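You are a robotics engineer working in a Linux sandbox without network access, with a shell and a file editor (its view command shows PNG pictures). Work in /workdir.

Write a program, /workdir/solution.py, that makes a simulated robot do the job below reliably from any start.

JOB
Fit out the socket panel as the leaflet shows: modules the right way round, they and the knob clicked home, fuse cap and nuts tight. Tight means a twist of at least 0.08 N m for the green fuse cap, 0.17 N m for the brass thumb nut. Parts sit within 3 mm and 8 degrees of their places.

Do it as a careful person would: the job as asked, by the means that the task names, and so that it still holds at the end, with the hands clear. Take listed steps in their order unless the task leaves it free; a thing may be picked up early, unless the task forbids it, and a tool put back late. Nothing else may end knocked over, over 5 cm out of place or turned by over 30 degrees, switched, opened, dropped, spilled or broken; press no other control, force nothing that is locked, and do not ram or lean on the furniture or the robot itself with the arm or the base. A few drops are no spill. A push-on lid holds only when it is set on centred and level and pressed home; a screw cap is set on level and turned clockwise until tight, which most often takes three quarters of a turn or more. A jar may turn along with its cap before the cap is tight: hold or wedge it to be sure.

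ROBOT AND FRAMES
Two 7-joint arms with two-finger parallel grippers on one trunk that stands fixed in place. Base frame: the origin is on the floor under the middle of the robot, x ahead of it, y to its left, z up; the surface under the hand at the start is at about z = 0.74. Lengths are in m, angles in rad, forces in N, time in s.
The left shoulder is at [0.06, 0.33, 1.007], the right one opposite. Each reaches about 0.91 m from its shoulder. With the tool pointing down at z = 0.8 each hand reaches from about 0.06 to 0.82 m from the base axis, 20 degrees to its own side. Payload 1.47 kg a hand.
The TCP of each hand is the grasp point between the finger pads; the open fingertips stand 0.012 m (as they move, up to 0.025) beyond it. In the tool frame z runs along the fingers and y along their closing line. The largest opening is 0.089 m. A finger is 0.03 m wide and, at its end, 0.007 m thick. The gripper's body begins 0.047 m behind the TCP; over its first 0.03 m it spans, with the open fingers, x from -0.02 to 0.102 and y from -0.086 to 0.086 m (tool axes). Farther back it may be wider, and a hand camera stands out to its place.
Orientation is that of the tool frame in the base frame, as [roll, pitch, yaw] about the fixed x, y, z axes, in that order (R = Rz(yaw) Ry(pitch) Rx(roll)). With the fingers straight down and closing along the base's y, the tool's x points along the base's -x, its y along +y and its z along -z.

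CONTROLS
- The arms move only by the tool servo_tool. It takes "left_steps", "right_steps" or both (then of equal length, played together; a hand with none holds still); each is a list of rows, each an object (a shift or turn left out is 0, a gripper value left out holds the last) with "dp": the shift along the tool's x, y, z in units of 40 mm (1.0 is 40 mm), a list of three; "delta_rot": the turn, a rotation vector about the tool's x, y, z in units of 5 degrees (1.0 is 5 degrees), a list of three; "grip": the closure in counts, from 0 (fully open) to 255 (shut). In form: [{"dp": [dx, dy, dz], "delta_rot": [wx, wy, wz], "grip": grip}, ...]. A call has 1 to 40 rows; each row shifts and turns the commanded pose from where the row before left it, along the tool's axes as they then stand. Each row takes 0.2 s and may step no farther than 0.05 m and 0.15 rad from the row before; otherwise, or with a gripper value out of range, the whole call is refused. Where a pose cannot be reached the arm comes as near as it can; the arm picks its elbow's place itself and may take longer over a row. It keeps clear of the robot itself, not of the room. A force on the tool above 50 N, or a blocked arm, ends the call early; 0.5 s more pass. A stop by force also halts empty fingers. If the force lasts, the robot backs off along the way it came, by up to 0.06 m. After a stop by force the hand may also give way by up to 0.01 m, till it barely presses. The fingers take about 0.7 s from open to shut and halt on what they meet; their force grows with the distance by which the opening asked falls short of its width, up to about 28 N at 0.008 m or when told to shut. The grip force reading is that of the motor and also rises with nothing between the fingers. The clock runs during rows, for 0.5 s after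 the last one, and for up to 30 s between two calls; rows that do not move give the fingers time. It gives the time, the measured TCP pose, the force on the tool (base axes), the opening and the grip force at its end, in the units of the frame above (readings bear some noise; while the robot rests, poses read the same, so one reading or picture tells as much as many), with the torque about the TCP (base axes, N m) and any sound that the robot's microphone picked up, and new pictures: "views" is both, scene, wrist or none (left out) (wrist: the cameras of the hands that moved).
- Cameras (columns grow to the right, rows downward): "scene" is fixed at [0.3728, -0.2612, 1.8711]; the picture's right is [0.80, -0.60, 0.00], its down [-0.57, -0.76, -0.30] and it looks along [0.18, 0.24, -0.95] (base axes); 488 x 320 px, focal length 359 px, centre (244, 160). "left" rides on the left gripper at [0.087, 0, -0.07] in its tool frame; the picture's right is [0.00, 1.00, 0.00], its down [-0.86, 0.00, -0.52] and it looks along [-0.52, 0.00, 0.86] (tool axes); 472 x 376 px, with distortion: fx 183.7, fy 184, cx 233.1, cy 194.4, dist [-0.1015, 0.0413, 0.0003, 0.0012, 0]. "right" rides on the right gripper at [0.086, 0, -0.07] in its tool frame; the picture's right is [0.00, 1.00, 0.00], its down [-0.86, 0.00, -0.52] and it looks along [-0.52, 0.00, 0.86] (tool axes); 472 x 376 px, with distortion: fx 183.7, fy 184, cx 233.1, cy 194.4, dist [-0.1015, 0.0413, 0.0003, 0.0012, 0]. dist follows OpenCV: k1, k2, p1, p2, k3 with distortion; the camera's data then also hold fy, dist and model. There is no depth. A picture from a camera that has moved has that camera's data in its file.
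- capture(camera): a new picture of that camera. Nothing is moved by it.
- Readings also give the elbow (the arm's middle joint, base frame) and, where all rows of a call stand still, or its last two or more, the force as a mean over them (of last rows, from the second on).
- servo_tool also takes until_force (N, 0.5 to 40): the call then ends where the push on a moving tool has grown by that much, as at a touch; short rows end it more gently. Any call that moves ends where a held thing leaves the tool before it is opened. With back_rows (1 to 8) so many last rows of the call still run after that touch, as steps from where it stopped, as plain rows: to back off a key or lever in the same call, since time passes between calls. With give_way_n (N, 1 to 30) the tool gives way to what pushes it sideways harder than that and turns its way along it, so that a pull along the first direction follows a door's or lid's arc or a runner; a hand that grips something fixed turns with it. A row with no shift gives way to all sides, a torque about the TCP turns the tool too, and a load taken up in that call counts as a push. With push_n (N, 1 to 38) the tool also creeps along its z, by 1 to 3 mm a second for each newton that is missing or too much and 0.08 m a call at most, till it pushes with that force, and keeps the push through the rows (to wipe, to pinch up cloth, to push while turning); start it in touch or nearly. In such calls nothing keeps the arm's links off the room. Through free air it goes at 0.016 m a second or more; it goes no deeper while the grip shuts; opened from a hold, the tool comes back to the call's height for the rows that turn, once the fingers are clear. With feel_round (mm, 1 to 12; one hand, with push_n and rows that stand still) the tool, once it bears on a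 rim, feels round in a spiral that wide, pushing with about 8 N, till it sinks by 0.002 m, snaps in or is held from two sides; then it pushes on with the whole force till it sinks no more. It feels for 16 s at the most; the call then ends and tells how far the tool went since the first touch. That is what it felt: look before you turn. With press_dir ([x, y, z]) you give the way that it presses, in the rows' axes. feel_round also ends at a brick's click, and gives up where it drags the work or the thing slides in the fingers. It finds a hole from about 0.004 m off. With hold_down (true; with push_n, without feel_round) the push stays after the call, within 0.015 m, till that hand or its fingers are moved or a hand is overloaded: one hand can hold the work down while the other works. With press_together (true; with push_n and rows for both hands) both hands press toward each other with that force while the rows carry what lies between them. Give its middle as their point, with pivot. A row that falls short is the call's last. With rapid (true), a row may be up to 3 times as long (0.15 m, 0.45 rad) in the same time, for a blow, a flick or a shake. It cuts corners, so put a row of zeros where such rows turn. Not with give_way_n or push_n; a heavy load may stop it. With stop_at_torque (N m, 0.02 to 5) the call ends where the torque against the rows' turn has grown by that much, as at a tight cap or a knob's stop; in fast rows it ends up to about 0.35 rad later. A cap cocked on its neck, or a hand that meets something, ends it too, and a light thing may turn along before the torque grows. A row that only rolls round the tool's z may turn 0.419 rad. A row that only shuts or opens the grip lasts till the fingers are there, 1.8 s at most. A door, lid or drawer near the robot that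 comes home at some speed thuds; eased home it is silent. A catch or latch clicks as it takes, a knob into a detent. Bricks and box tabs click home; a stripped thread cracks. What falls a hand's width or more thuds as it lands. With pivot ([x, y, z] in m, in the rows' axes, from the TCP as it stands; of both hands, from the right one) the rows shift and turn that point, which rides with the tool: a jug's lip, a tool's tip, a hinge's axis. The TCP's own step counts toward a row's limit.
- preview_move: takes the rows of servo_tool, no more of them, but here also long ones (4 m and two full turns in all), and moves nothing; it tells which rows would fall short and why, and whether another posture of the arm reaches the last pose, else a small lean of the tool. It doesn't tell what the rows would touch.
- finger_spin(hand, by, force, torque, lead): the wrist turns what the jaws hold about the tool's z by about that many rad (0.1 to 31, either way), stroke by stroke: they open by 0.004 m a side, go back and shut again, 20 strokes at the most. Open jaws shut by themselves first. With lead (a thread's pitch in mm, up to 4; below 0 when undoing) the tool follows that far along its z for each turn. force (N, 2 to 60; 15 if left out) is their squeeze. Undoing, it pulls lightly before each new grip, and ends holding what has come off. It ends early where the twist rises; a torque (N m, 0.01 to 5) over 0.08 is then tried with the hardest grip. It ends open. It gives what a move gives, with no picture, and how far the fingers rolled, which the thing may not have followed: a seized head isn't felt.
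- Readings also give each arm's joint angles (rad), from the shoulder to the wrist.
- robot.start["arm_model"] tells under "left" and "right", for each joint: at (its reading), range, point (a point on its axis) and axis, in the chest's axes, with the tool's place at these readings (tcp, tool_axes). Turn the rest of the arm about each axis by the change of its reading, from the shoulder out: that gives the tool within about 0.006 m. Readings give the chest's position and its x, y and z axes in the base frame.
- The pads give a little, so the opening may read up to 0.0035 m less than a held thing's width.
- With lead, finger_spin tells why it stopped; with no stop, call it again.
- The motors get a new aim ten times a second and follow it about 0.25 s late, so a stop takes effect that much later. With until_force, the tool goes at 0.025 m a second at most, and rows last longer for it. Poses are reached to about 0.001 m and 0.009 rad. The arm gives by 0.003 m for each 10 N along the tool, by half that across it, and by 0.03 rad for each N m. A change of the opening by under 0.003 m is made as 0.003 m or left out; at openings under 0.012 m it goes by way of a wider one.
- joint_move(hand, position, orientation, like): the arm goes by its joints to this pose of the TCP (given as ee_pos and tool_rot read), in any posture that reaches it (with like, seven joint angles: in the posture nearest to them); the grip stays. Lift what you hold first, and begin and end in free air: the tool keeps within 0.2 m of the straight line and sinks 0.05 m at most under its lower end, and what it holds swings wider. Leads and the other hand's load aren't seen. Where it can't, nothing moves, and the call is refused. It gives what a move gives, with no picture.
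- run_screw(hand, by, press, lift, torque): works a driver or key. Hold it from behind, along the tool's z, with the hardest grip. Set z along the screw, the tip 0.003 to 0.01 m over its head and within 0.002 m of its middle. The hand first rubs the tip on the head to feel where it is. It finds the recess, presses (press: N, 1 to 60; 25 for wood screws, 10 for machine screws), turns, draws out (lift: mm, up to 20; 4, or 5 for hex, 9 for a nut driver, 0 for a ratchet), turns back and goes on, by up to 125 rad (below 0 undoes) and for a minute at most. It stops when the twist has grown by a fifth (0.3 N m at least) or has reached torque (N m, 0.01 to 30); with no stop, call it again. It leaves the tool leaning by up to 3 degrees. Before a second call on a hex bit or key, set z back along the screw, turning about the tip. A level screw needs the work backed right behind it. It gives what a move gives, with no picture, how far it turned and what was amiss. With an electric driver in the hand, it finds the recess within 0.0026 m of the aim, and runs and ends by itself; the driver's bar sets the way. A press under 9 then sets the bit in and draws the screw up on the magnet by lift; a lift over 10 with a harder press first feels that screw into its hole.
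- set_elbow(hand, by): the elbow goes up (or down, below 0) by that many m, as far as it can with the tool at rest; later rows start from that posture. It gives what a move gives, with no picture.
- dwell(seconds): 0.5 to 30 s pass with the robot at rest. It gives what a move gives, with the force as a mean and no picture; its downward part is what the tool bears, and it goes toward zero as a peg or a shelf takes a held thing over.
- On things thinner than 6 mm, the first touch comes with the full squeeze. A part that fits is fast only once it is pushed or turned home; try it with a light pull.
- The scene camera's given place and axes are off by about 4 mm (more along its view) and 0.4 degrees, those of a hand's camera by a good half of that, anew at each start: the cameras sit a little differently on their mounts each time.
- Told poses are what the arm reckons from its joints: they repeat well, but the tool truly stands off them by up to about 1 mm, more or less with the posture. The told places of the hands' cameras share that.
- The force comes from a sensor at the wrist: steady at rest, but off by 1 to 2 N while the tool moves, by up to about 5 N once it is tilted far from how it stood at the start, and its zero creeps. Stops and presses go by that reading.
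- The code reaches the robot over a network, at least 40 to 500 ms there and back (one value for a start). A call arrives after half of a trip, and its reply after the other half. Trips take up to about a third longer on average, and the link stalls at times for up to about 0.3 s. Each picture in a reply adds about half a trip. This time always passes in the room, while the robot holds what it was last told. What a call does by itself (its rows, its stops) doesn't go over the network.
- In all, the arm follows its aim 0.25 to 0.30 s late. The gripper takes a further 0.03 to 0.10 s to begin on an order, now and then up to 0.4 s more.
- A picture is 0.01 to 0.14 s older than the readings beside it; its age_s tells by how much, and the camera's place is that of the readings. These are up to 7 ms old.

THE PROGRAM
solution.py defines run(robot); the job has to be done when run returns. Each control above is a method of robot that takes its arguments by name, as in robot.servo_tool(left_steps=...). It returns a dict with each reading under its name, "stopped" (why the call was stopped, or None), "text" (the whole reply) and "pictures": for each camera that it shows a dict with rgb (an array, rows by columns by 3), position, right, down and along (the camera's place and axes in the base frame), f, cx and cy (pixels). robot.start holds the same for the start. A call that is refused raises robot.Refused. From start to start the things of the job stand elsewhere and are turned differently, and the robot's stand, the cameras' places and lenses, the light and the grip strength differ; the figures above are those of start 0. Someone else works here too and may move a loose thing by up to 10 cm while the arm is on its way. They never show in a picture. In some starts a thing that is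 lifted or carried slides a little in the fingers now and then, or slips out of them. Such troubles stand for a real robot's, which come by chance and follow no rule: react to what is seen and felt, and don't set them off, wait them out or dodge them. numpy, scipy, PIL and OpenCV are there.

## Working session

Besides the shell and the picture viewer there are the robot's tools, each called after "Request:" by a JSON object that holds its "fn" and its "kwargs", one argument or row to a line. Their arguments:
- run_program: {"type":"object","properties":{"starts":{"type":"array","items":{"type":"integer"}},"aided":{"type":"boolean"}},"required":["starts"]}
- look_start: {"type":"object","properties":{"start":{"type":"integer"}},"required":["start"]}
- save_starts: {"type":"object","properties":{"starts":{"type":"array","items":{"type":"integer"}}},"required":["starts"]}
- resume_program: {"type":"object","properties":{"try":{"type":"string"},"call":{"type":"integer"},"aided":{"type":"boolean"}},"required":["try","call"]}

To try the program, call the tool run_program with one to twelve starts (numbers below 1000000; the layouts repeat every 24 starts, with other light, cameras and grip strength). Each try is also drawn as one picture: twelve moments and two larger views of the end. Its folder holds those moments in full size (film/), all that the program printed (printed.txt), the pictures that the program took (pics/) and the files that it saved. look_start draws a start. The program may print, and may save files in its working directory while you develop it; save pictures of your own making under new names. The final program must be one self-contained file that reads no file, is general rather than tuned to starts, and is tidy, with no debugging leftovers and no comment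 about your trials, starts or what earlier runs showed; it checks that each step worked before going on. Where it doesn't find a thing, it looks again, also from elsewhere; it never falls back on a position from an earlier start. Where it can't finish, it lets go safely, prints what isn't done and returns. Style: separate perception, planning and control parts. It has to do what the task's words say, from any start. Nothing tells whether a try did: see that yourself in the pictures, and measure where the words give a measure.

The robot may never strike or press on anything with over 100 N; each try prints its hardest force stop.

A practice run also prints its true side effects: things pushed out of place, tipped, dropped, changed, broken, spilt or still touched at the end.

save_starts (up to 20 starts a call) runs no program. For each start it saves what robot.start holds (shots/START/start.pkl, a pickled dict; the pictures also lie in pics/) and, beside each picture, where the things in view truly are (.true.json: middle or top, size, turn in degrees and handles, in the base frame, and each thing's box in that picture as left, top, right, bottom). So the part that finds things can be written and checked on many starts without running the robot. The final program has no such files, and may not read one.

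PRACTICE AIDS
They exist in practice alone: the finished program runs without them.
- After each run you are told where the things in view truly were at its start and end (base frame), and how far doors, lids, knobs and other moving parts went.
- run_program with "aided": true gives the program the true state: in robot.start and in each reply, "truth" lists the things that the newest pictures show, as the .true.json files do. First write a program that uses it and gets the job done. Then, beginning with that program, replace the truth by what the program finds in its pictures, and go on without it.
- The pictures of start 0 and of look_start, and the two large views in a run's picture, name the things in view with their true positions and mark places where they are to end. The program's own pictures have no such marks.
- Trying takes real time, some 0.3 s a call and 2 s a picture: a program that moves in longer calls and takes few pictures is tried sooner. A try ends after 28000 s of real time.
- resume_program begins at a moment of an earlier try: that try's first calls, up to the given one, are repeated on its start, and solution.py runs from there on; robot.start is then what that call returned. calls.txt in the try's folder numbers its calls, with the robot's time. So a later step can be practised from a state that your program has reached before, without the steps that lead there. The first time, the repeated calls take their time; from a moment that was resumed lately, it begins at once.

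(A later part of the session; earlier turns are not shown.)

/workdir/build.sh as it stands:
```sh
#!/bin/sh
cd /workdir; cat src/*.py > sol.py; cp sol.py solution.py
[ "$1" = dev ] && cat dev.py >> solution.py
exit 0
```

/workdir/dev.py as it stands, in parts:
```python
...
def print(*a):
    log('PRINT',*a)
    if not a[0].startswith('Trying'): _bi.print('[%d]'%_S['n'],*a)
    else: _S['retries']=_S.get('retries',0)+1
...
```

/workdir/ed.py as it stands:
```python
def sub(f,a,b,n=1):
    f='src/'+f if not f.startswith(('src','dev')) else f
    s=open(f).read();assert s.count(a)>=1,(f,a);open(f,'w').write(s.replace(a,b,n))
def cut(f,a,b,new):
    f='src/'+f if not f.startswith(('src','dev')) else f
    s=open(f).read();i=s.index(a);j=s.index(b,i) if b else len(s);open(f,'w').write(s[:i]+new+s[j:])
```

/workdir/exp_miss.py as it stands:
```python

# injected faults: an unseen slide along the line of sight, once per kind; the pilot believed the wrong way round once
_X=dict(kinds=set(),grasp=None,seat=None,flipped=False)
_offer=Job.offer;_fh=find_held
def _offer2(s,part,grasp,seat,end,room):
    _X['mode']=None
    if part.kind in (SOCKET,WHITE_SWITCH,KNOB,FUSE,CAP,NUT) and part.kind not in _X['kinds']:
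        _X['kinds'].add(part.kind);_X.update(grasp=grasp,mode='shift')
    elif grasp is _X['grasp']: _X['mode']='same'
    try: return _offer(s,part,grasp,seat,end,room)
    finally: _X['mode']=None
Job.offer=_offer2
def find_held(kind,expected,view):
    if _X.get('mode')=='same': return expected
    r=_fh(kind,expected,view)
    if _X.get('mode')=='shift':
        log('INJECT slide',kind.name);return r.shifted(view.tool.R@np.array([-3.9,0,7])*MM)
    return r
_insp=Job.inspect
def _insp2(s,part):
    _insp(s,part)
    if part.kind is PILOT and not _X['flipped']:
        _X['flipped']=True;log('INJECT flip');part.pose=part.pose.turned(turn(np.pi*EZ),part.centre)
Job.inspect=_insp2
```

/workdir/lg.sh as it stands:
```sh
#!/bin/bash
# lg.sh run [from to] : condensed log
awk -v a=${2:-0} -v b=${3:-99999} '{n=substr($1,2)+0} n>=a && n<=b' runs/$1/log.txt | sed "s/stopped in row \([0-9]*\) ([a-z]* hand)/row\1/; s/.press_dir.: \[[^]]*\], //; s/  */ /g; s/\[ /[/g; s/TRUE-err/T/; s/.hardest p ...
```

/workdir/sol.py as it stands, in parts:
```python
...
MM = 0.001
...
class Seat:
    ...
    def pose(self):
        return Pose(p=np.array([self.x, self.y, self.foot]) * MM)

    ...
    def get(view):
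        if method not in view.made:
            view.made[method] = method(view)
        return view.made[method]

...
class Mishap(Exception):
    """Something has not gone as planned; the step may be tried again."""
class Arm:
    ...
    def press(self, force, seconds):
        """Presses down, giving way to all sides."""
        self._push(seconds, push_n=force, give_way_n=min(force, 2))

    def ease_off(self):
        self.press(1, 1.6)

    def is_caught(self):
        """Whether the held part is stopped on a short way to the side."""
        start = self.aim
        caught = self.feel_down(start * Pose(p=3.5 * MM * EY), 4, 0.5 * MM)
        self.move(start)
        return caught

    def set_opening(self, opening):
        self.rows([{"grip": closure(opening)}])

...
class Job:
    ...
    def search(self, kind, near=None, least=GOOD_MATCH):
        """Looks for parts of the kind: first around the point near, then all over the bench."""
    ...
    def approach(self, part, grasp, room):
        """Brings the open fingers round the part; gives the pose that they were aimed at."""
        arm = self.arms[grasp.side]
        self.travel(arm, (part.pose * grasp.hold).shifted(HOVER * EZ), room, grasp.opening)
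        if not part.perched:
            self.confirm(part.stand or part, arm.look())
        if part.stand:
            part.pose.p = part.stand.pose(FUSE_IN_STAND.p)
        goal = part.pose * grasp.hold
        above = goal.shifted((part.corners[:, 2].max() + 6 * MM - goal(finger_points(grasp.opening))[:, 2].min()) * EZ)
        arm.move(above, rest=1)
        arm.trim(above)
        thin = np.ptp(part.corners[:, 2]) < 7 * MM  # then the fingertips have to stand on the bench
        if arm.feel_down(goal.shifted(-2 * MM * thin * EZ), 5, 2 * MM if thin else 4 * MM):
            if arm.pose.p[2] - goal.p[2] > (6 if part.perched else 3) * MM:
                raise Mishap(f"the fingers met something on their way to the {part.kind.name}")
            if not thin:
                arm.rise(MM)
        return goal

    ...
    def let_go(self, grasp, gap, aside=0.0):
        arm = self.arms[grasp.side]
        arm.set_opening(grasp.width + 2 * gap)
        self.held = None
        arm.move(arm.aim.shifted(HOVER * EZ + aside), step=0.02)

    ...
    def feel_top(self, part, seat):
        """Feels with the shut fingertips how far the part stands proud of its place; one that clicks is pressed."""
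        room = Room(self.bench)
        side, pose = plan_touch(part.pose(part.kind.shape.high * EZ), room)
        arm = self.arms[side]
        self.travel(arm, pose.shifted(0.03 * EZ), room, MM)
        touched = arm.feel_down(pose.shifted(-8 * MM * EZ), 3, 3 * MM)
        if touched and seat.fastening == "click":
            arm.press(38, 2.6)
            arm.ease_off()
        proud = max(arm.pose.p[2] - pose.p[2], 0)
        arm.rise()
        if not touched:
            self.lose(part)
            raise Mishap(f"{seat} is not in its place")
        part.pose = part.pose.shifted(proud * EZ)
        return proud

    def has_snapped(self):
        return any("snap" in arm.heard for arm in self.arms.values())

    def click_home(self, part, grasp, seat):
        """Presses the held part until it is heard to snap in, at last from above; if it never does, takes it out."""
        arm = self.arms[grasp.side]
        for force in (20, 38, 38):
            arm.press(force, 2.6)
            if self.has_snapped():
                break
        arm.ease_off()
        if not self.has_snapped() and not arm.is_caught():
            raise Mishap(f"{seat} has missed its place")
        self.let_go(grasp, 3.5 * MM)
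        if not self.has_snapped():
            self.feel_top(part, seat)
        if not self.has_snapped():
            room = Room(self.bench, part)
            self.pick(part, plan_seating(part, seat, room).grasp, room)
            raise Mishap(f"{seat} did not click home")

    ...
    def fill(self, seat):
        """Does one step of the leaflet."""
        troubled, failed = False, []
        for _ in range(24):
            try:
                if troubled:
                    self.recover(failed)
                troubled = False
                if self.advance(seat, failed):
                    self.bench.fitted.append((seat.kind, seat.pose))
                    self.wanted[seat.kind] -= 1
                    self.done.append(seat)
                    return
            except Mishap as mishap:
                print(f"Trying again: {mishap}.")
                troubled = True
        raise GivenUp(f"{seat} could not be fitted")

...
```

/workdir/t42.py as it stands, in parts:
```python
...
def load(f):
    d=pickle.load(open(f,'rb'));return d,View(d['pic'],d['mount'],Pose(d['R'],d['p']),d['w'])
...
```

```bash
cd /workdir && for s in 161 157 167 149; do echo "== $s"; ALL=1 ./lg.sh 046_start$s | grep -B5 " [lr] 8 {uf: 4}\| [lr] 7 {uf: 4}" | grep "OFFERED\|push_n: 1,\|uf: 4\|push_n: 38" | awk '/push_n: 38/{l=$0;next} /push_n: 1,/{print l} {print}' | sed 's/ r\[.*//; s/, gw: [12]//; s/push_n: //' | cut -c1-110; done
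```

```text
== 161
52 OFFERED d[0.5 0.2 8.7]
55 r 13 {38} p [593.6 48.6 793.1] F [-0.1 1.2 37.3] w42.0 
56 r 8 {1} p [592.2 49.7 794. ] F [1.1 2. 3.2] w42.0 
57 r 7 {uf: 4} p [592.2 49.5 794. ] F [0.9 0.7 0.2] w42.0 [row6: TOUCH]
283 OFFERED d[0.2 -0.4 9.3]
286 l 13 {38} p [533.7 -123.4 812.3] F [-0.5 -1.6 37.3] w22.0 
287 l 8 {1} p [528.1 -122.5 807.7] F [-1.3 -3.1 1.8] w22.0 
288 l 8 {uf: 4} p [528.1 -122.8 807.4] F [-1.2 -0.2 2.4] w22.0 [row7: TOUCH]
468 l 13 {38} p [528.9 106.7 796. ] F [0.8 -1.1 37.9] w18.0 
469 l 8 {1} p [527.8 106.9 796.4] F [3.6 -2.1 -0.8] w18.0 
470 l 8 {uf: 4} p [527.7 106.8 796.4] F [4.1 1.1 1.2] w18.0 
633 OFFERED d[0.1 0.1 2.1]
636 r 13 {38} p [603. 113.8 810. ] F [-0.4 0.2 0.8] w23.6 [row13: the arm was blocked (hand on something outsi
637 r 8 {1} p [603.3 114.1 810. ] F [0. 0.7 1.9] w23.6 
638 r 8 {uf: 4} p [604.9 112.9 810. ] F [0.7 0.7 0.6] w23.6 [row8: TOUCH]
== 157
51 OFFERED d[0.2 0.5 8.9]
54 r 13 {38} p [594.8 48.7 794.2] F [-0.7 0.9 38.4] w42.0 
55 r 8 {1} p [594.1 48.6 794.5] F [3.1 4. 1.8] w42.0 
56 r 7 {uf: 4} p [594.1 48.5 794.5] F [0.1 0.9 -0.3] w42.0 [row7: TOUCH]
264 OFFERED d[0.4 0.1 9. ]
267 l 13 {38} p [529.4 -127.1 801.4] F [-0.2 0.4 36.1] w31.8 
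268 l 8 {1} p [527.9 -123.4 801. ] F [0.7 0. 3. ] w31.8 
269 l 7 {uf: 4} p [527.8 -123.2 801.1] F [-0.3 1.3 2.2] w31.8 [row6: TOUCH]
580 l 13 {38} p [527.5 106.3 795.2] F [0.7 0. 38.3] w17.8 
581 l 8 {1} p [526.7 107.3 795.5] F [4. -1.1 -0.2] w17.8 
582 l 8 {uf: 4} p [526.7 107. 795.4] F [4.4 1.4 0. ] w17.8 
759 OFFERED d[-0.3 0.3 1.9]
762 r 13 {38} p [604. 113.2 811.5] F [0.8 0.8 37.1] w23.4 
763 r 8 {1} p [599.7 110.1 811.5] F [1.9 1.8 2.4] w23.4 
764 r 8 {uf: 4} p [600. 109.8 811.5] F [0.6 4. 2.2] w23.4 
== 167
52 OFFERED d[-0.2 0.4 8.9]
55 r 13 {38} p [595.6 -51.4 794.3] F [1. 0.8 37.5] w42.0 
56 r 8 {1} p [595.1 -53. 795.6] F [4.1 0.7 1.8] w42.0 
57 r 8 {uf: 4} p [595.1 -53. 795.6] F [4.3 2. 0.5] w42.0 [row8: TOUCH]
240 OFFERED d[0.2 0.1 8.9]
243 r 13 {38} p [530.8 -216.3 806.8] F [0.3 0.1 36.7] w32.0 
244 r 8 {1} p [521.8 -218.6 807.1] F [0. 0.2 0.9] w32.0 
245 r 8 {uf: 4} p [524.9 -218.5 807.2] F [0.3 0. 0.7] w32.0 
454 l 13 {38} p [527.8 6.3 795.7] F [2.4 -1.3 35.4] w18.0 
455 l 8 {1} p [526.6 6.8 795.7] F [1.1 -2. 2.6] w18.0 
456 l 7 {uf: 4} p [526.6 6.6 795.7] F [3. 0.8 2.5] w18.0 
598 OFFERED d[0.6 -0.4 2.4]
601 r 13 {38} p [606. 10.8 815.3] F [1.5 2.1 36.8] w23.6 
602 r 8 {1} p [601.8 8.4 815.3] F [1.6 1.8 2.5] w23.6 
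603 r 8 {uf: 4} p [601.9 8.2 815.3] F [-0.7 3.9 2.8] w23.6 
== 149
53 OFFERED d[-0.1 0. 9.2]
56 r 13 {38} p [594.8 48.6 794.2] F [-0.3 0.1 37.6] w42.1 
57 r 8 {1} p [594.4 47.8 794.4] F [2.5 1.2 2.7] w42.1 
58 r 8 {uf: 4} p [594.4 47.6 794.5] F [0.3 0.8 0.2] w42.1 [row8: TOUCH]
232 OFFERED d[0.5 -0.3 9.2]
235 l 13 {38} p [534.3 -122.9 812.7] F [0.7 0. 37.2] w22.1 
236 l 8 {1} p [530.9 -120.9 812.4] F [1. -2.3 1.9] w22.1 
237 l 8 {uf: 4} p [531.2 -122.1 812.4] F [-0.3 0.6 1.6] w22.1 [row8: TOUCH]
511 l 13 {38} p [526.7 107.9 795.8] F [0.1 0.5 38.9] w17.9 
512 l 8 {1} p [525.9 108.4 795.9] F [2.2 -1. 0.8] w17.9 
513 l 7 {uf: 4} p [525.8 108.3 796. ] F [1.5 -0.5 1.9] w17.9 [row7: TOUCH]
661 OFFERED d[0. 0.1 2.3]
664 r 13 {38} p [602.7 112.6 811.6] F [-1.1 -0.8 2. ] w23.7 [row13: the arm was blocked (hand on something out
665 r 8 {1} p [603.3 113.1 811.7] F [0.4 0.2 1.7] w23.7 
666 r 8 {uf: 4} p [604.1 112.1 811.8] F [-1.5 2.6 2.1] w23.7 
```

```bash
cd /workdir && cat > t66.py <<'E'
import glob,re,numpy as np,collections
np.set_printoptions(precision=1,suppress=True,linewidth=200)
R=collections.defaultdict(list);T=collections.defaultdict(list)
pat=re.compile(r' p \[(.*?)\].* w(\d+\.\d)')
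for f in sorted(glob.glob('runs/0[2-4]*/log.txt')):
    if int(f[5:8])<27: continue
    for blk in open(f).read().split('===== ')[1:]:
        name=blk.split(' at ')[0][4:]
        if name not in('socket','charger','timer','white switch','red switch','pilot light','timer knob'): continue
        last=None;inj=False;seq=[]
        for l in blk.split('\n')+['']:
            if 'INJECT slide' in l: inj=True
            if 'PLAN' in l: inj=False
            m=pat.search(l)
            if not m: continue
            p=np.array(m[1].split(),float);w=float(m[2])
            if re.search("'push_n': (20|38),",l):
                if w<3: T[name,inj,'snap' in l].append(round(last[0][2]-{'timer knob':827.5,'socket':810.5,'pilot light':811.5}.get(name,813.4),1))
                else:
                    d=np.hypot(*(p-last[0])[:2]);R[name,inj].append((d,abs(w-last[1])))
                    if inj: seq.append('%.1f/%.1f'%R[name,inj][-1])
            else:
                last=p,w
                if seq: print(f[5:-8],name,seq);seq=[]
for k in sorted(R):
    if not k[1]: A=np.array(R[k]);print(k,len(A),np.sort(A[:,0])[-6:],np.sort(A[:,1])[-3:])
for k in sorted(T): print(k,np.array(T[k]))
E
python3 t66.py
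```

```text
046_start149 socket ['1.7/0.0', '4.1/0.0', '4.0/0.0']
046_start149 white switch ['1.6/0.0', '1.4/0.0', '1.3/0.0']
046_start149 timer knob ['5.1/0.0', '5.0/0.0', '4.3/0.0']
046_start157 socket ['1.0/0.0', '4.3/0.0', '4.4/0.0']
046_start157 white switch ['1.7/0.0', '1.2/0.0', '0.8/0.0']
046_start157 timer knob ['5.0/0.7', '3.8/0.7', '4.9/0.7']
046_start161 socket ['0.8/0.0', '6.0/0.0', '6.1/0.0']
046_start161 white switch ['1.1/0.0', '0.7/0.0', '0.6/0.0']
046_start161 timer knob ['5.1/0.4', '5.6/0.0', '5.1/0.0']
046_start167 socket ['0.8/0.0', '3.9/0.0', '3.9/0.0']
046_start167 white switch ['1.6/0.0', '2.1/0.0', '1.9/0.0']
046_start167 timer knob ['4.3/0.0', '5.0/0.0', '5.0/0.0']
('charger', False) 70 [0.6 0.7 0.9 0.9 0.9 1.1] [0. 0. 0.]
('pilot light', False) 85 [2.5 2.6 2.7 2.7 2.7 3. ] [0.4 0.4 0.4]
('red switch', False) 67 [0.6 0.6 0.7 0.8 1.1 1.5] [0.  0.  0.3]
('socket', False) 202 [1.3 1.3 1.3 1.3 1.4 1.5] [0.8 1.5 1.5]
('timer', False) 65 [0.6 0.6 0.7 0.7 0.8 1.4] [0. 0. 0.]
('timer knob', False) 73 [2.7 2.8 2.9 3.  3.1 3.1] [0.4 0.5 0.5]
('white switch', False) 257 [1.  1.  1.  1.1 1.2 1.5] [0.  0.  0.6]
('pilot light', False, False) [-0.7  0. ]
('pilot light', False, True) [2.4 2.6 2.5 2.  1.1 2.7 2.1 1.5 3.9 4.2]
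('socket', False, True) [4.  3.9]
('socket', True, False) [13.7 13.6 14.7 13.8]
('timer knob', False, True) [0.9 0.8 0.6 0.4 0.8 0.3 0.  0.6 1. ]
('timer knob', True, False) [9.2]
('white switch', True, False) [9.3 5.8]
('white switch', True, True) [8.8]
```

```bash
cd /workdir && cat > e.py <<'E'
from ed import *
cut('40_control.py','    def is_caught','    def set_opening','')
J='50_job.py'
sub(J,'''        """Feels with the shut fingertips how far the part stands proud of its place; one that clicks is pressed."""''',
'''        """Feels with the shut fingertips how far the part stands proud; one just short of its click is pressed."""''')
sub(J,'''        if touched and seat.fastening == "click":''','''        if touched and seat.fastening == "click" and arm.pose.p[2] - pose.p[2] < 6 * MM:''')
cut(J,'''        arm = self.arms[grasp.side]
        for force in (20, 38, 38):''','''            raise Mishap(f"{seat} has missed''','''        arm = self.arms[grasp.side]
        start = arm.pose.p
        for force in (20, 38, 38):
            arm.press(force, 2.6)
            astray = np.linalg.norm((arm.pose.p - start)[:2]) > 3.6 * MM or abs(arm.opening - grasp.width) > 3 * MM
            if astray or self.has_snapped():
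                break
        arm.ease_off()
        if astray and not self.has_snapped():
''')
sub(J,'arm.set_opening(grasp.width + 2 * gap)','arm.set_opening(max(grasp.width, arm.opening) + 2 * gap)')
E
python3 e.py && ./build.sh dev && cat exp_miss.py >> solution.py && python3 -c "import solution"; awk 'length>120' sol.py; grep -n "def feel_top" -A48 src/50_job.py; df -h . | tail -1
```

```text
299:    def feel_top(self, part, seat):
300-        """Feels with the shut fingertips how far the part stands proud; one just short of its click is pressed."""
301-        room = Room(self.bench)
302-        side, pose = plan_touch(part.pose(part.kind.shape.high * EZ), room)
303-        arm = self.arms[side]
304-        self.travel(arm, pose.shifted(0.03 * EZ), room, MM)
305-        touched = arm.feel_down(pose.shifted(-8 * MM * EZ), 3, 3 * MM)
306-        if touched and seat.fastening == "click" and arm.pose.p[2] - pose.p[2] < 6 * MM:
307-            arm.press(38, 2.6)
308-            arm.ease_off()
309-        proud = max(arm.pose.p[2] - pose.p[2], 0)
310-        arm.rise()
311-        if not touched:
312-            self.lose(part)
313-            raise Mishap(f"{seat} is not in its place")
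314-        part.pose = part.pose.shifted(proud * EZ)
315-        return proud
316-
317-    def has_snapped(self):
318-        return any("snap" in arm.heard for arm in self.arms.values())
319-
320-    def click_home(self, part, grasp, seat):
321-        """Presses the held part until it is heard to snap in, at last from above; if it never does, takes it out."""
322-        arm = self.arms[grasp.side]
323-        start = arm.pose.p
324-        for force in (20, 38, 38):
325-            arm.press(force, 2.6)
326-            astray = np.linalg.norm((arm.pose.p - start)[:2]) > 3.6 * MM or abs(arm.opening - grasp.width) > 3 * MM
327-            if astray or self.has_snapped():
328-                break
329-        arm.ease_off()
330-        if astray and not self.has_snapped():
331-            raise Mishap(f"{seat} has missed its place")
332-        self.let_go(grasp, 3.5 * MM)
333-        if not self.has_snapped():
334-            self.feel_top(part, seat)
335-        if not self.has_snapped():
336-            room = Room(self.bench, part)
337-            self.pick(part, plan_seating(part, seat, room).grasp, room)
338-            raise Mishap(f"{seat} did not click home")
339-
340-    def stroke(self, part, grasp, seat, turned, angle, step, torque):
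341-        """Turns a part on its thread by half a turn; gives how far it went and whether the twist has risen to torque.
342-
343-        The stroke begins and ends with the fingers across the panel, where they have room to open.
344-        """
345-        arm, lead = self.arms[grasp.side], seat.pitch * MM / (2 * np.pi)
346-        height = part.kind.grip_height * MM + fingertip(grasp.width) + max(2 * np.pi * seat.turns - turned, 0) * lead
347-        start = Pose(hand_turn(heading(self.bench.panel.R[:, 0]) + angle / 2, 0), part.pose.p + height * EZ)
/dev/vda        252G   11G   71G  13% /
```

Request:
{"fn": "run_program", "kwargs": {
  "starts": [161,157,150,166],
  "aided": true
}}

```text
start 161: the program ran to its end; ended at 2240 s after 1203 calls; force stops 0; side effects: none; picture: runs/047_start161/film.png
truly, at the start (base frame, m): white cartridge fuse middle [0.782, 0.292, 0.76], turned 60.0 degrees; narrow cover plate middle [0.7, 0.02, 0.756], turned -90.0 degrees; wide cover plate middle [0.78, 0.02, 0.756], turned -90.0 degrees; white socket module middle [0.499, -0.269, 0.756], turned -75.0 degrees; white socket module middle [0.441, -0.334, 0.756], turned -86.0 degrees; white socket module middle [0.606, -0.31, 0.756], turned -86.0 degrees; grey charger module middle [0.557, -0.412, 0.756], turned 159.0 degrees; blue timer module middle [0.682, -0.311, 0.761], turned -69.0 degrees; white switch module middle [0.441, 0.205, 0.757], turned -121.0 degrees; white switch module middle [0.365, 0.38, 0.751], turned 60.0 degrees; white switch module middle [0.472, 0.324, 0.757], turned -107.0 degrees; white switch module middle [0.584, 0.314, 0.757], turned -67.0 degrees; red switch module middle [0.666, 0.303, 0.751], turned 66.0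 degrees; amber pilot light middle [0.82, 0.403, 0.749], turned -169.0 degrees; black timer knob middle [0.704, -0.403, 0.748], turned -8.0 degrees; green fuse cap middle [0.76, 0.408, 0.754], turned 83.0 degrees
truly, at the end (base frame, m): narrow cover plate middle [0.529, 0.02, 0.774], turned -90.0 degrees; wide cover plate middle [0.595, 0.021, 0.774], turned -90.0 degrees; white socket module middle [0.596, 0.049, 0.77], turned -90.0 degrees; white socket module middle [0.596, -0.008, 0.77], turned -90.0 degrees; white socket module middle [0.596, -0.065, 0.77], turned -90.0 degrees; grey charger module middle [0.596, -0.122, 0.77], turned -90.0 degrees; blue timer module middle [0.596, 0.106, 0.775], turned -90.0 degrees; white switch module middle [0.529, -0.122, 0.771], turned -90.0 degrees; white switch module middle [0.529, 0.049, 0.771], turned -90.0 degrees; white switch module middle [0.529, -0.065, 0.771], turned -89.0 degrees; white switch module middle [0.529, -0.008, 0.771], turned -90.0 degrees; red switch module middle [0.529, 0.163, 0.772], turned -89.0 degrees; amber pilot light middle [0.529, 0.106, 0.771], turned -91.0 degrees; black timer knob middle [0.596, 0.106, 0.795], turned 45.0 degrees; green fuse cap middle [0.596, 0.163, 0.793], turned 66.0 degrees; brass thumb nut middle [0.529, -0.17, 0.784], turned 65.0 degrees
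[1203] The panel is fitted out.
done 20 calls 1203 views 160 clock 2239.5 real 1848 elbow y -0.3571 retries 8

start 157: the program ran to its end; ended at 2481 s after 1223 calls; force stops 1, the hardest at 58 N; side effects: none; picture: runs/047_start157/film.png
truly, at the start (base frame, m): white cartridge fuse middle [0.755, 0.297, 0.76], turned 90.0 degrees; narrow cover plate middle [0.7, 0.02, 0.756], turned -90.0 degrees; wide cover plate middle [0.78, 0.02, 0.756], turned -90.0 degrees; white socket module middle [0.452, -0.213, 0.756], turned -75.0 degrees; white socket module middle [0.507, -0.325, 0.756], turned -119.0 degrees; white socket module middle [0.574, -0.276, 0.756], turned -88.0 degrees; grey charger module middle [0.706, -0.468, 0.756], turned 88.0 degrees; blue timer module middle [0.674, -0.26, 0.761], turned -46.0 degrees; white switch module middle [0.446, 0.246, 0.757], turned -55.0 degrees; white switch module middle [0.529, 0.409, 0.751], turned 114.0 degrees; white switch module middle [0.506, 0.311, 0.757], turned -92.0 degrees; white switch module middle [0.455, 0.296, 0.757], turned -86.0 degrees; red switch module middle [0.677, 0.286, 0.751], turned -141.0 degrees; amber pilot light middle [0.553, 0.355, 0.749], turned -161.0 degrees; black timer knob middle [0.652, -0.338, 0.748], turned 115.0 degrees; green fuse cap middle [0.658, 0.367, 0.754], turned 116.0 degrees
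truly, at the end (base frame, m): narrow cover plate middle [0.529, 0.02, 0.774], turned -90.0 degrees; wide cover plate middle [0.596, 0.02, 0.774], turned -90.0 degrees; white socket module middle [0.596, 0.049, 0.77], turned -90.0 degrees; white socket module middle [0.596, -0.065, 0.77], turned -90.0 degrees; white socket module middle [0.596, -0.008, 0.77], turned -90.0 degrees; grey charger module middle [0.596, -0.122, 0.77], turned -90.0 degrees; blue timer module middle [0.596, 0.106, 0.775], turned -90.0 degrees; white switch module middle [0.529, -0.122, 0.772], turned -89.0 degrees; white switch module middle [0.529, 0.049, 0.771], turned -90.0 degrees; white switch module middle [0.529, -0.008, 0.772], turned -90.0 degrees; white switch module middle [0.529, -0.065, 0.771], turned -89.0 degrees; red switch module middle [0.529, 0.163, 0.771], turned -90.0 degrees; amber pilot light middle [0.529, 0.106, 0.771], turned 77.0 degrees; black timer knob middle [0.596, 0.106, 0.795], turned 176.0 degrees; green fuse cap middle [0.596, 0.163, 0.793], turned 105.0 degrees; brass thumb nut middle [0.596, -0.17, 0.784], turned 159.0 degrees
[1223] The panel is fitted out.
done 20 calls 1223 views 141 clock 2480.5 real 1960 elbow y -0.3831 retries 6

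start 150: the program ran to its end; ended at 2095 s after 1051 calls; force stops 1, the hardest at 50 N; side effects: none; picture: runs/047_start150/film.png
truly, at the start (base frame, m): narrow cover plate middle [0.707, 0.025, 0.756], turned -95.0 degrees; wide cover plate middle [0.787, 0.017, 0.756], turned -95.0 degrees; white socket module middle [0.509, -0.241, 0.756], turned -102.0 degrees; white socket module middle [0.397, -0.272, 0.756], turned -92.0 degrees; white socket module middle [0.581, -0.297, 0.756], turned -114.0 degrees; grey charger module middle [0.591, -0.406, 0.756], turned 95.0 degrees; blue timer module middle [0.669, -0.226, 0.761], turned -76.0 degrees; white switch module middle [0.406, 0.242, 0.757], turned -68.0 degrees; white switch module middle [0.418, 0.444, 0.751], turned -102.0 degrees; white switch module middle [0.52, 0.323, 0.757], turned -86.0 degrees; white switch module middle [0.622, 0.389, 0.757], turned -101.0 degrees; red switch module middle [0.729, 0.298, 0.751], turned 133.0 degrees; amber pilot light middle [0.466, 0.185, 0.749], turned -100.0 degrees; black timer knob middle [0.781, -0.339, 0.748], turned 118.0 degrees; green fuse cap middle [0.719, 0.415, 0.754], turned 67.0 degrees; brass thumb nut middle [0.681, -0.294, 0.746], turned 123.0 degrees
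truly, at the end (base frame, m): narrow cover plate middle [0.529, 0.02, 0.774], turned -90.0 degrees; wide cover plate middle [0.596, 0.021, 0.774], turned -90.0 degrees; white socket module middle [0.596, 0.049, 0.77], turned -90.0 degrees; white socket module middle [0.596, -0.008, 0.77], turned -90.0 degrees; white socket module middle [0.596, -0.065, 0.77], turned -90.0 degrees; grey charger module middle [0.596, -0.122, 0.77], turned -90.0 degrees; blue timer module middle [0.596, 0.106, 0.775], turned -90.0 degrees; white switch module middle [0.529, -0.122, 0.771], turned -91.0 degrees; white switch module middle [0.529, -0.008, 0.771], turned -90.0 degrees; white switch module middle [0.529, -0.065, 0.771], turned -90.0 degrees; white switch module middle [0.529, 0.049, 0.771], turned -89.0 degrees; red switch module middle [0.529, 0.163, 0.771], turned -90.0 degrees; amber pilot light middle [0.529, 0.106, 0.771], turned -23.0 degrees; black timer knob middle [0.596, 0.106, 0.795], turned -112.0 degrees; green fuse cap middle [0.596, 0.163, 0.793], turned 59.0 degrees; brass thumb nut middle [0.529, -0.17, 0.784], turned 130.0 degrees
[1051] The panel is fitted out.
done 20 calls 1051 views 111 clock 2095.2 real 1676 elbow y -0.3509 retries 6

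start 166: the program ran to its end; ended at 1893 s after 1050 calls; force stops 0; side effects: none; picture: runs/047_start166/film.png
truly, at the start (base frame, m): narrow cover plate middle [0.69, 0.058, 0.756], turned -86.0 degrees; wide cover plate middle [0.77, 0.064, 0.756], turned -86.0 degrees; white socket module middle [0.405, -0.166, 0.756], turned -87.0 degrees; white socket module middle [0.624, -0.294, 0.756], turned -91.0 degrees; white socket module middle [0.496, -0.246, 0.756], turned -71.0 degrees; grey charger module middle [0.604, -0.355, 0.756], turned 11.0 degrees; blue timer module middle [0.674, -0.218, 0.761], turned -102.0 degrees; white switch module middle [0.457, 0.255, 0.757], turned -106.0 degrees; white switch module middle [0.392, 0.375, 0.757], turned -56.0 degrees; white switch module middle [0.508, 0.351, 0.751], turned -167.0 degrees; white switch module middle [0.502, 0.434, 0.757], turned -74.0 degrees; red switch module middle [0.659, 0.337, 0.751], turned 114.0 degrees; amber pilot light middle [0.398, 0.108, 0.749], turned -75.0 degrees; black timer knob middle [0.582, -0.234, 0.748], turned 172.0 degrees; green fuse cap middle [0.718, 0.469, 0.754], turned 88.0 degrees; brass thumb nut middle [0.731, -0.227, 0.746], turned 64.0 degrees
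truly, at the end (base frame, m): narrow cover plate middle [0.529, 0.07, 0.774], turned -90.0 degrees; wide cover plate middle [0.596, 0.07, 0.774], turned -90.0 degrees; white socket module middle [0.596, 0.099, 0.77], turned -90.0 degrees; white socket module middle [0.596, -0.015, 0.77], turned -90.0 degrees; white socket module middle [0.596, 0.042, 0.77], turned -90.0 degrees; grey charger module middle [0.596, -0.072, 0.77], turned -90.0 degrees; blue timer module middle [0.596, 0.156, 0.775], turned -90.0 degrees; white switch module middle [0.529, -0.072, 0.772], turned -91.0 degrees; white switch module middle [0.529, 0.042, 0.771], turned -89.0 degrees; white switch module middle [0.529, -0.015, 0.771], turned -90.0 degrees; white switch module middle [0.529, 0.099, 0.771], turned -89.0 degrees; red switch module middle [0.529, 0.213, 0.771], turned -90.0 degrees; amber pilot light middle [0.529, 0.156, 0.771], turned 179.0 degrees; black timer knob middle [0.596, 0.156, 0.795], turned -150.0 degrees; green fuse cap middle [0.596, 0.213, 0.793], turned 112.0 degrees; brass thumb nut middle [0.529, -0.12, 0.784], turned 56.0 degrees
[1050] The panel is fitted out.
done 20 calls 1050 views 108 clock 1892.6 real 1540 elbow y -0.3392 retries 4
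```

```bash
cd /workdir && ./build.sh; rm -rf src_047; cp -r src src_047; for s in 161 157 150 166; do echo "== $s snaps $(grep -c snap runs/047_start$s/log.txt)"; ./lg.sh 047_start$s | grep "PRINT\|passed its limit" | sed 's/Trying again: //; s/PRINT //; s/ at -*[0-9]* mm in the [a-z]* row//; s/the force on the tool passed its//; s/(the readings.*//' | cut -c1-130; done; cat > tilts.py <<'E'
# last true tilt/height of every part seen in the dev views of a run
import glob,pickle,sys
for d in sorted(glob.glob('runs/%s_*'%sys.argv[1])):
    L={}
    for f in sorted(glob.glob(d+'/v*.pkl'))[-10:]:
        for t in pickle.load(open(f,'rb'))['truth']:
            if .5<t['centre'][0]<.62 and .76<t['centre'][2]<.8: L[t['name'],round(t['centre'][0],2),round(t['centre'][1],2)]=t['tilt']
    print(d,len(L),[(k,v) for k,v in L.items() if v>3])
E
python3 tilts.py 047; python3 tilts.py 046
```

```text
== 161 snaps 12
84 the socket is not where it was.
179 the right arm was stopped (right hand): the held thing left the tool.
292 the white switch lies another way round.
325 the white switch is not where it was.
355 what was taken for the white switch does not come away.
502 the left arm was stopped (left hand): the held thing left the tool.
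640 the pilot light did not click home.
809 the timer knob has missed its place.
1203 The panel is fitted out.
== 157 snaps 12
53 r 13 {push_n: 38, gw: 2} p [595.3 48.7 794.3] F [-2.3 -0.5 4.5] w42.0 [row11:  limit at 58 N 
83 the socket is not where it was.
272 the white switch lies another way round.
291 the white switch has been moved.
515 the pilot light did not click home.
700 the timer knob has missed its place.
874 the thumb nut is gone.
1223 The panel is fitted out.
== 150 snaps 12
56 the socket has missed its place.
135 the fingers did not close on the socket as planned.
239 the white switch lies another way round.
263 the white switch has been moved.
466 the pilot light did not click home.
649 the timer knob has missed its place.
689 l 13 {push_n: 38, gw: 2} p [597.8 105.6 811.1] F [-0.6 0.1 2.7] w23.7 [row3:  limit at 50 N 
1051 The panel is fitted out.
== 166 snaps 12
55 the socket has missed its place.
244 the white switch did not click home.
459 the pilot light did not click home.
634 the timer knob has missed its place.
1050 The panel is fitted out.
runs/047_start150 17 []
runs/047_start157 18 []
runs/047_start161 17 []
runs/047_start166 17 []
runs/046_start149 16 []
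runs/046_start157 17 []
runs/046_start161 17 []
runs/046_start167 17 []
```

```bash
cd /workdir && ./build.sh && md5sum solution.py && python3 - <<'E'
import ast,re,collections
s=open('solution.py').read();t=ast.parse(s)
W=collections.Counter(re.findall(r'\w+',s))
print('unused',[n.name for n in ast.walk(t) if isinstance(n,(ast.FunctionDef,ast.ClassDef)) and W[n.name]<2 and not n.name.startswith('__')])
print('bad',re.findall(r'\b(?:truth|open\(|pickle|INJECT|sleep|aided|log\(\')\S*',s))
print([l for l in s.split('\n') if l.startswith(('import','from'))], max(map(len,s.split('\n'))), s.count('\n'))
E
```

```text
62d759f34a4492b8e47e362b419c517d  solution.py
unused ['run']
bad []
['import copy', 'from dataclasses import dataclass, field', 'from functools import cache', 'import cv2', 'import numpy as np', 'from scipy import ndimage', 'from scipy.optimize import least_squares', 'from scipy.sparse.csgraph import dijkstra', 'from scipy.spatial import ConvexHull', 'from scipy.spatial.transform import Rotation'] 120 2413
```

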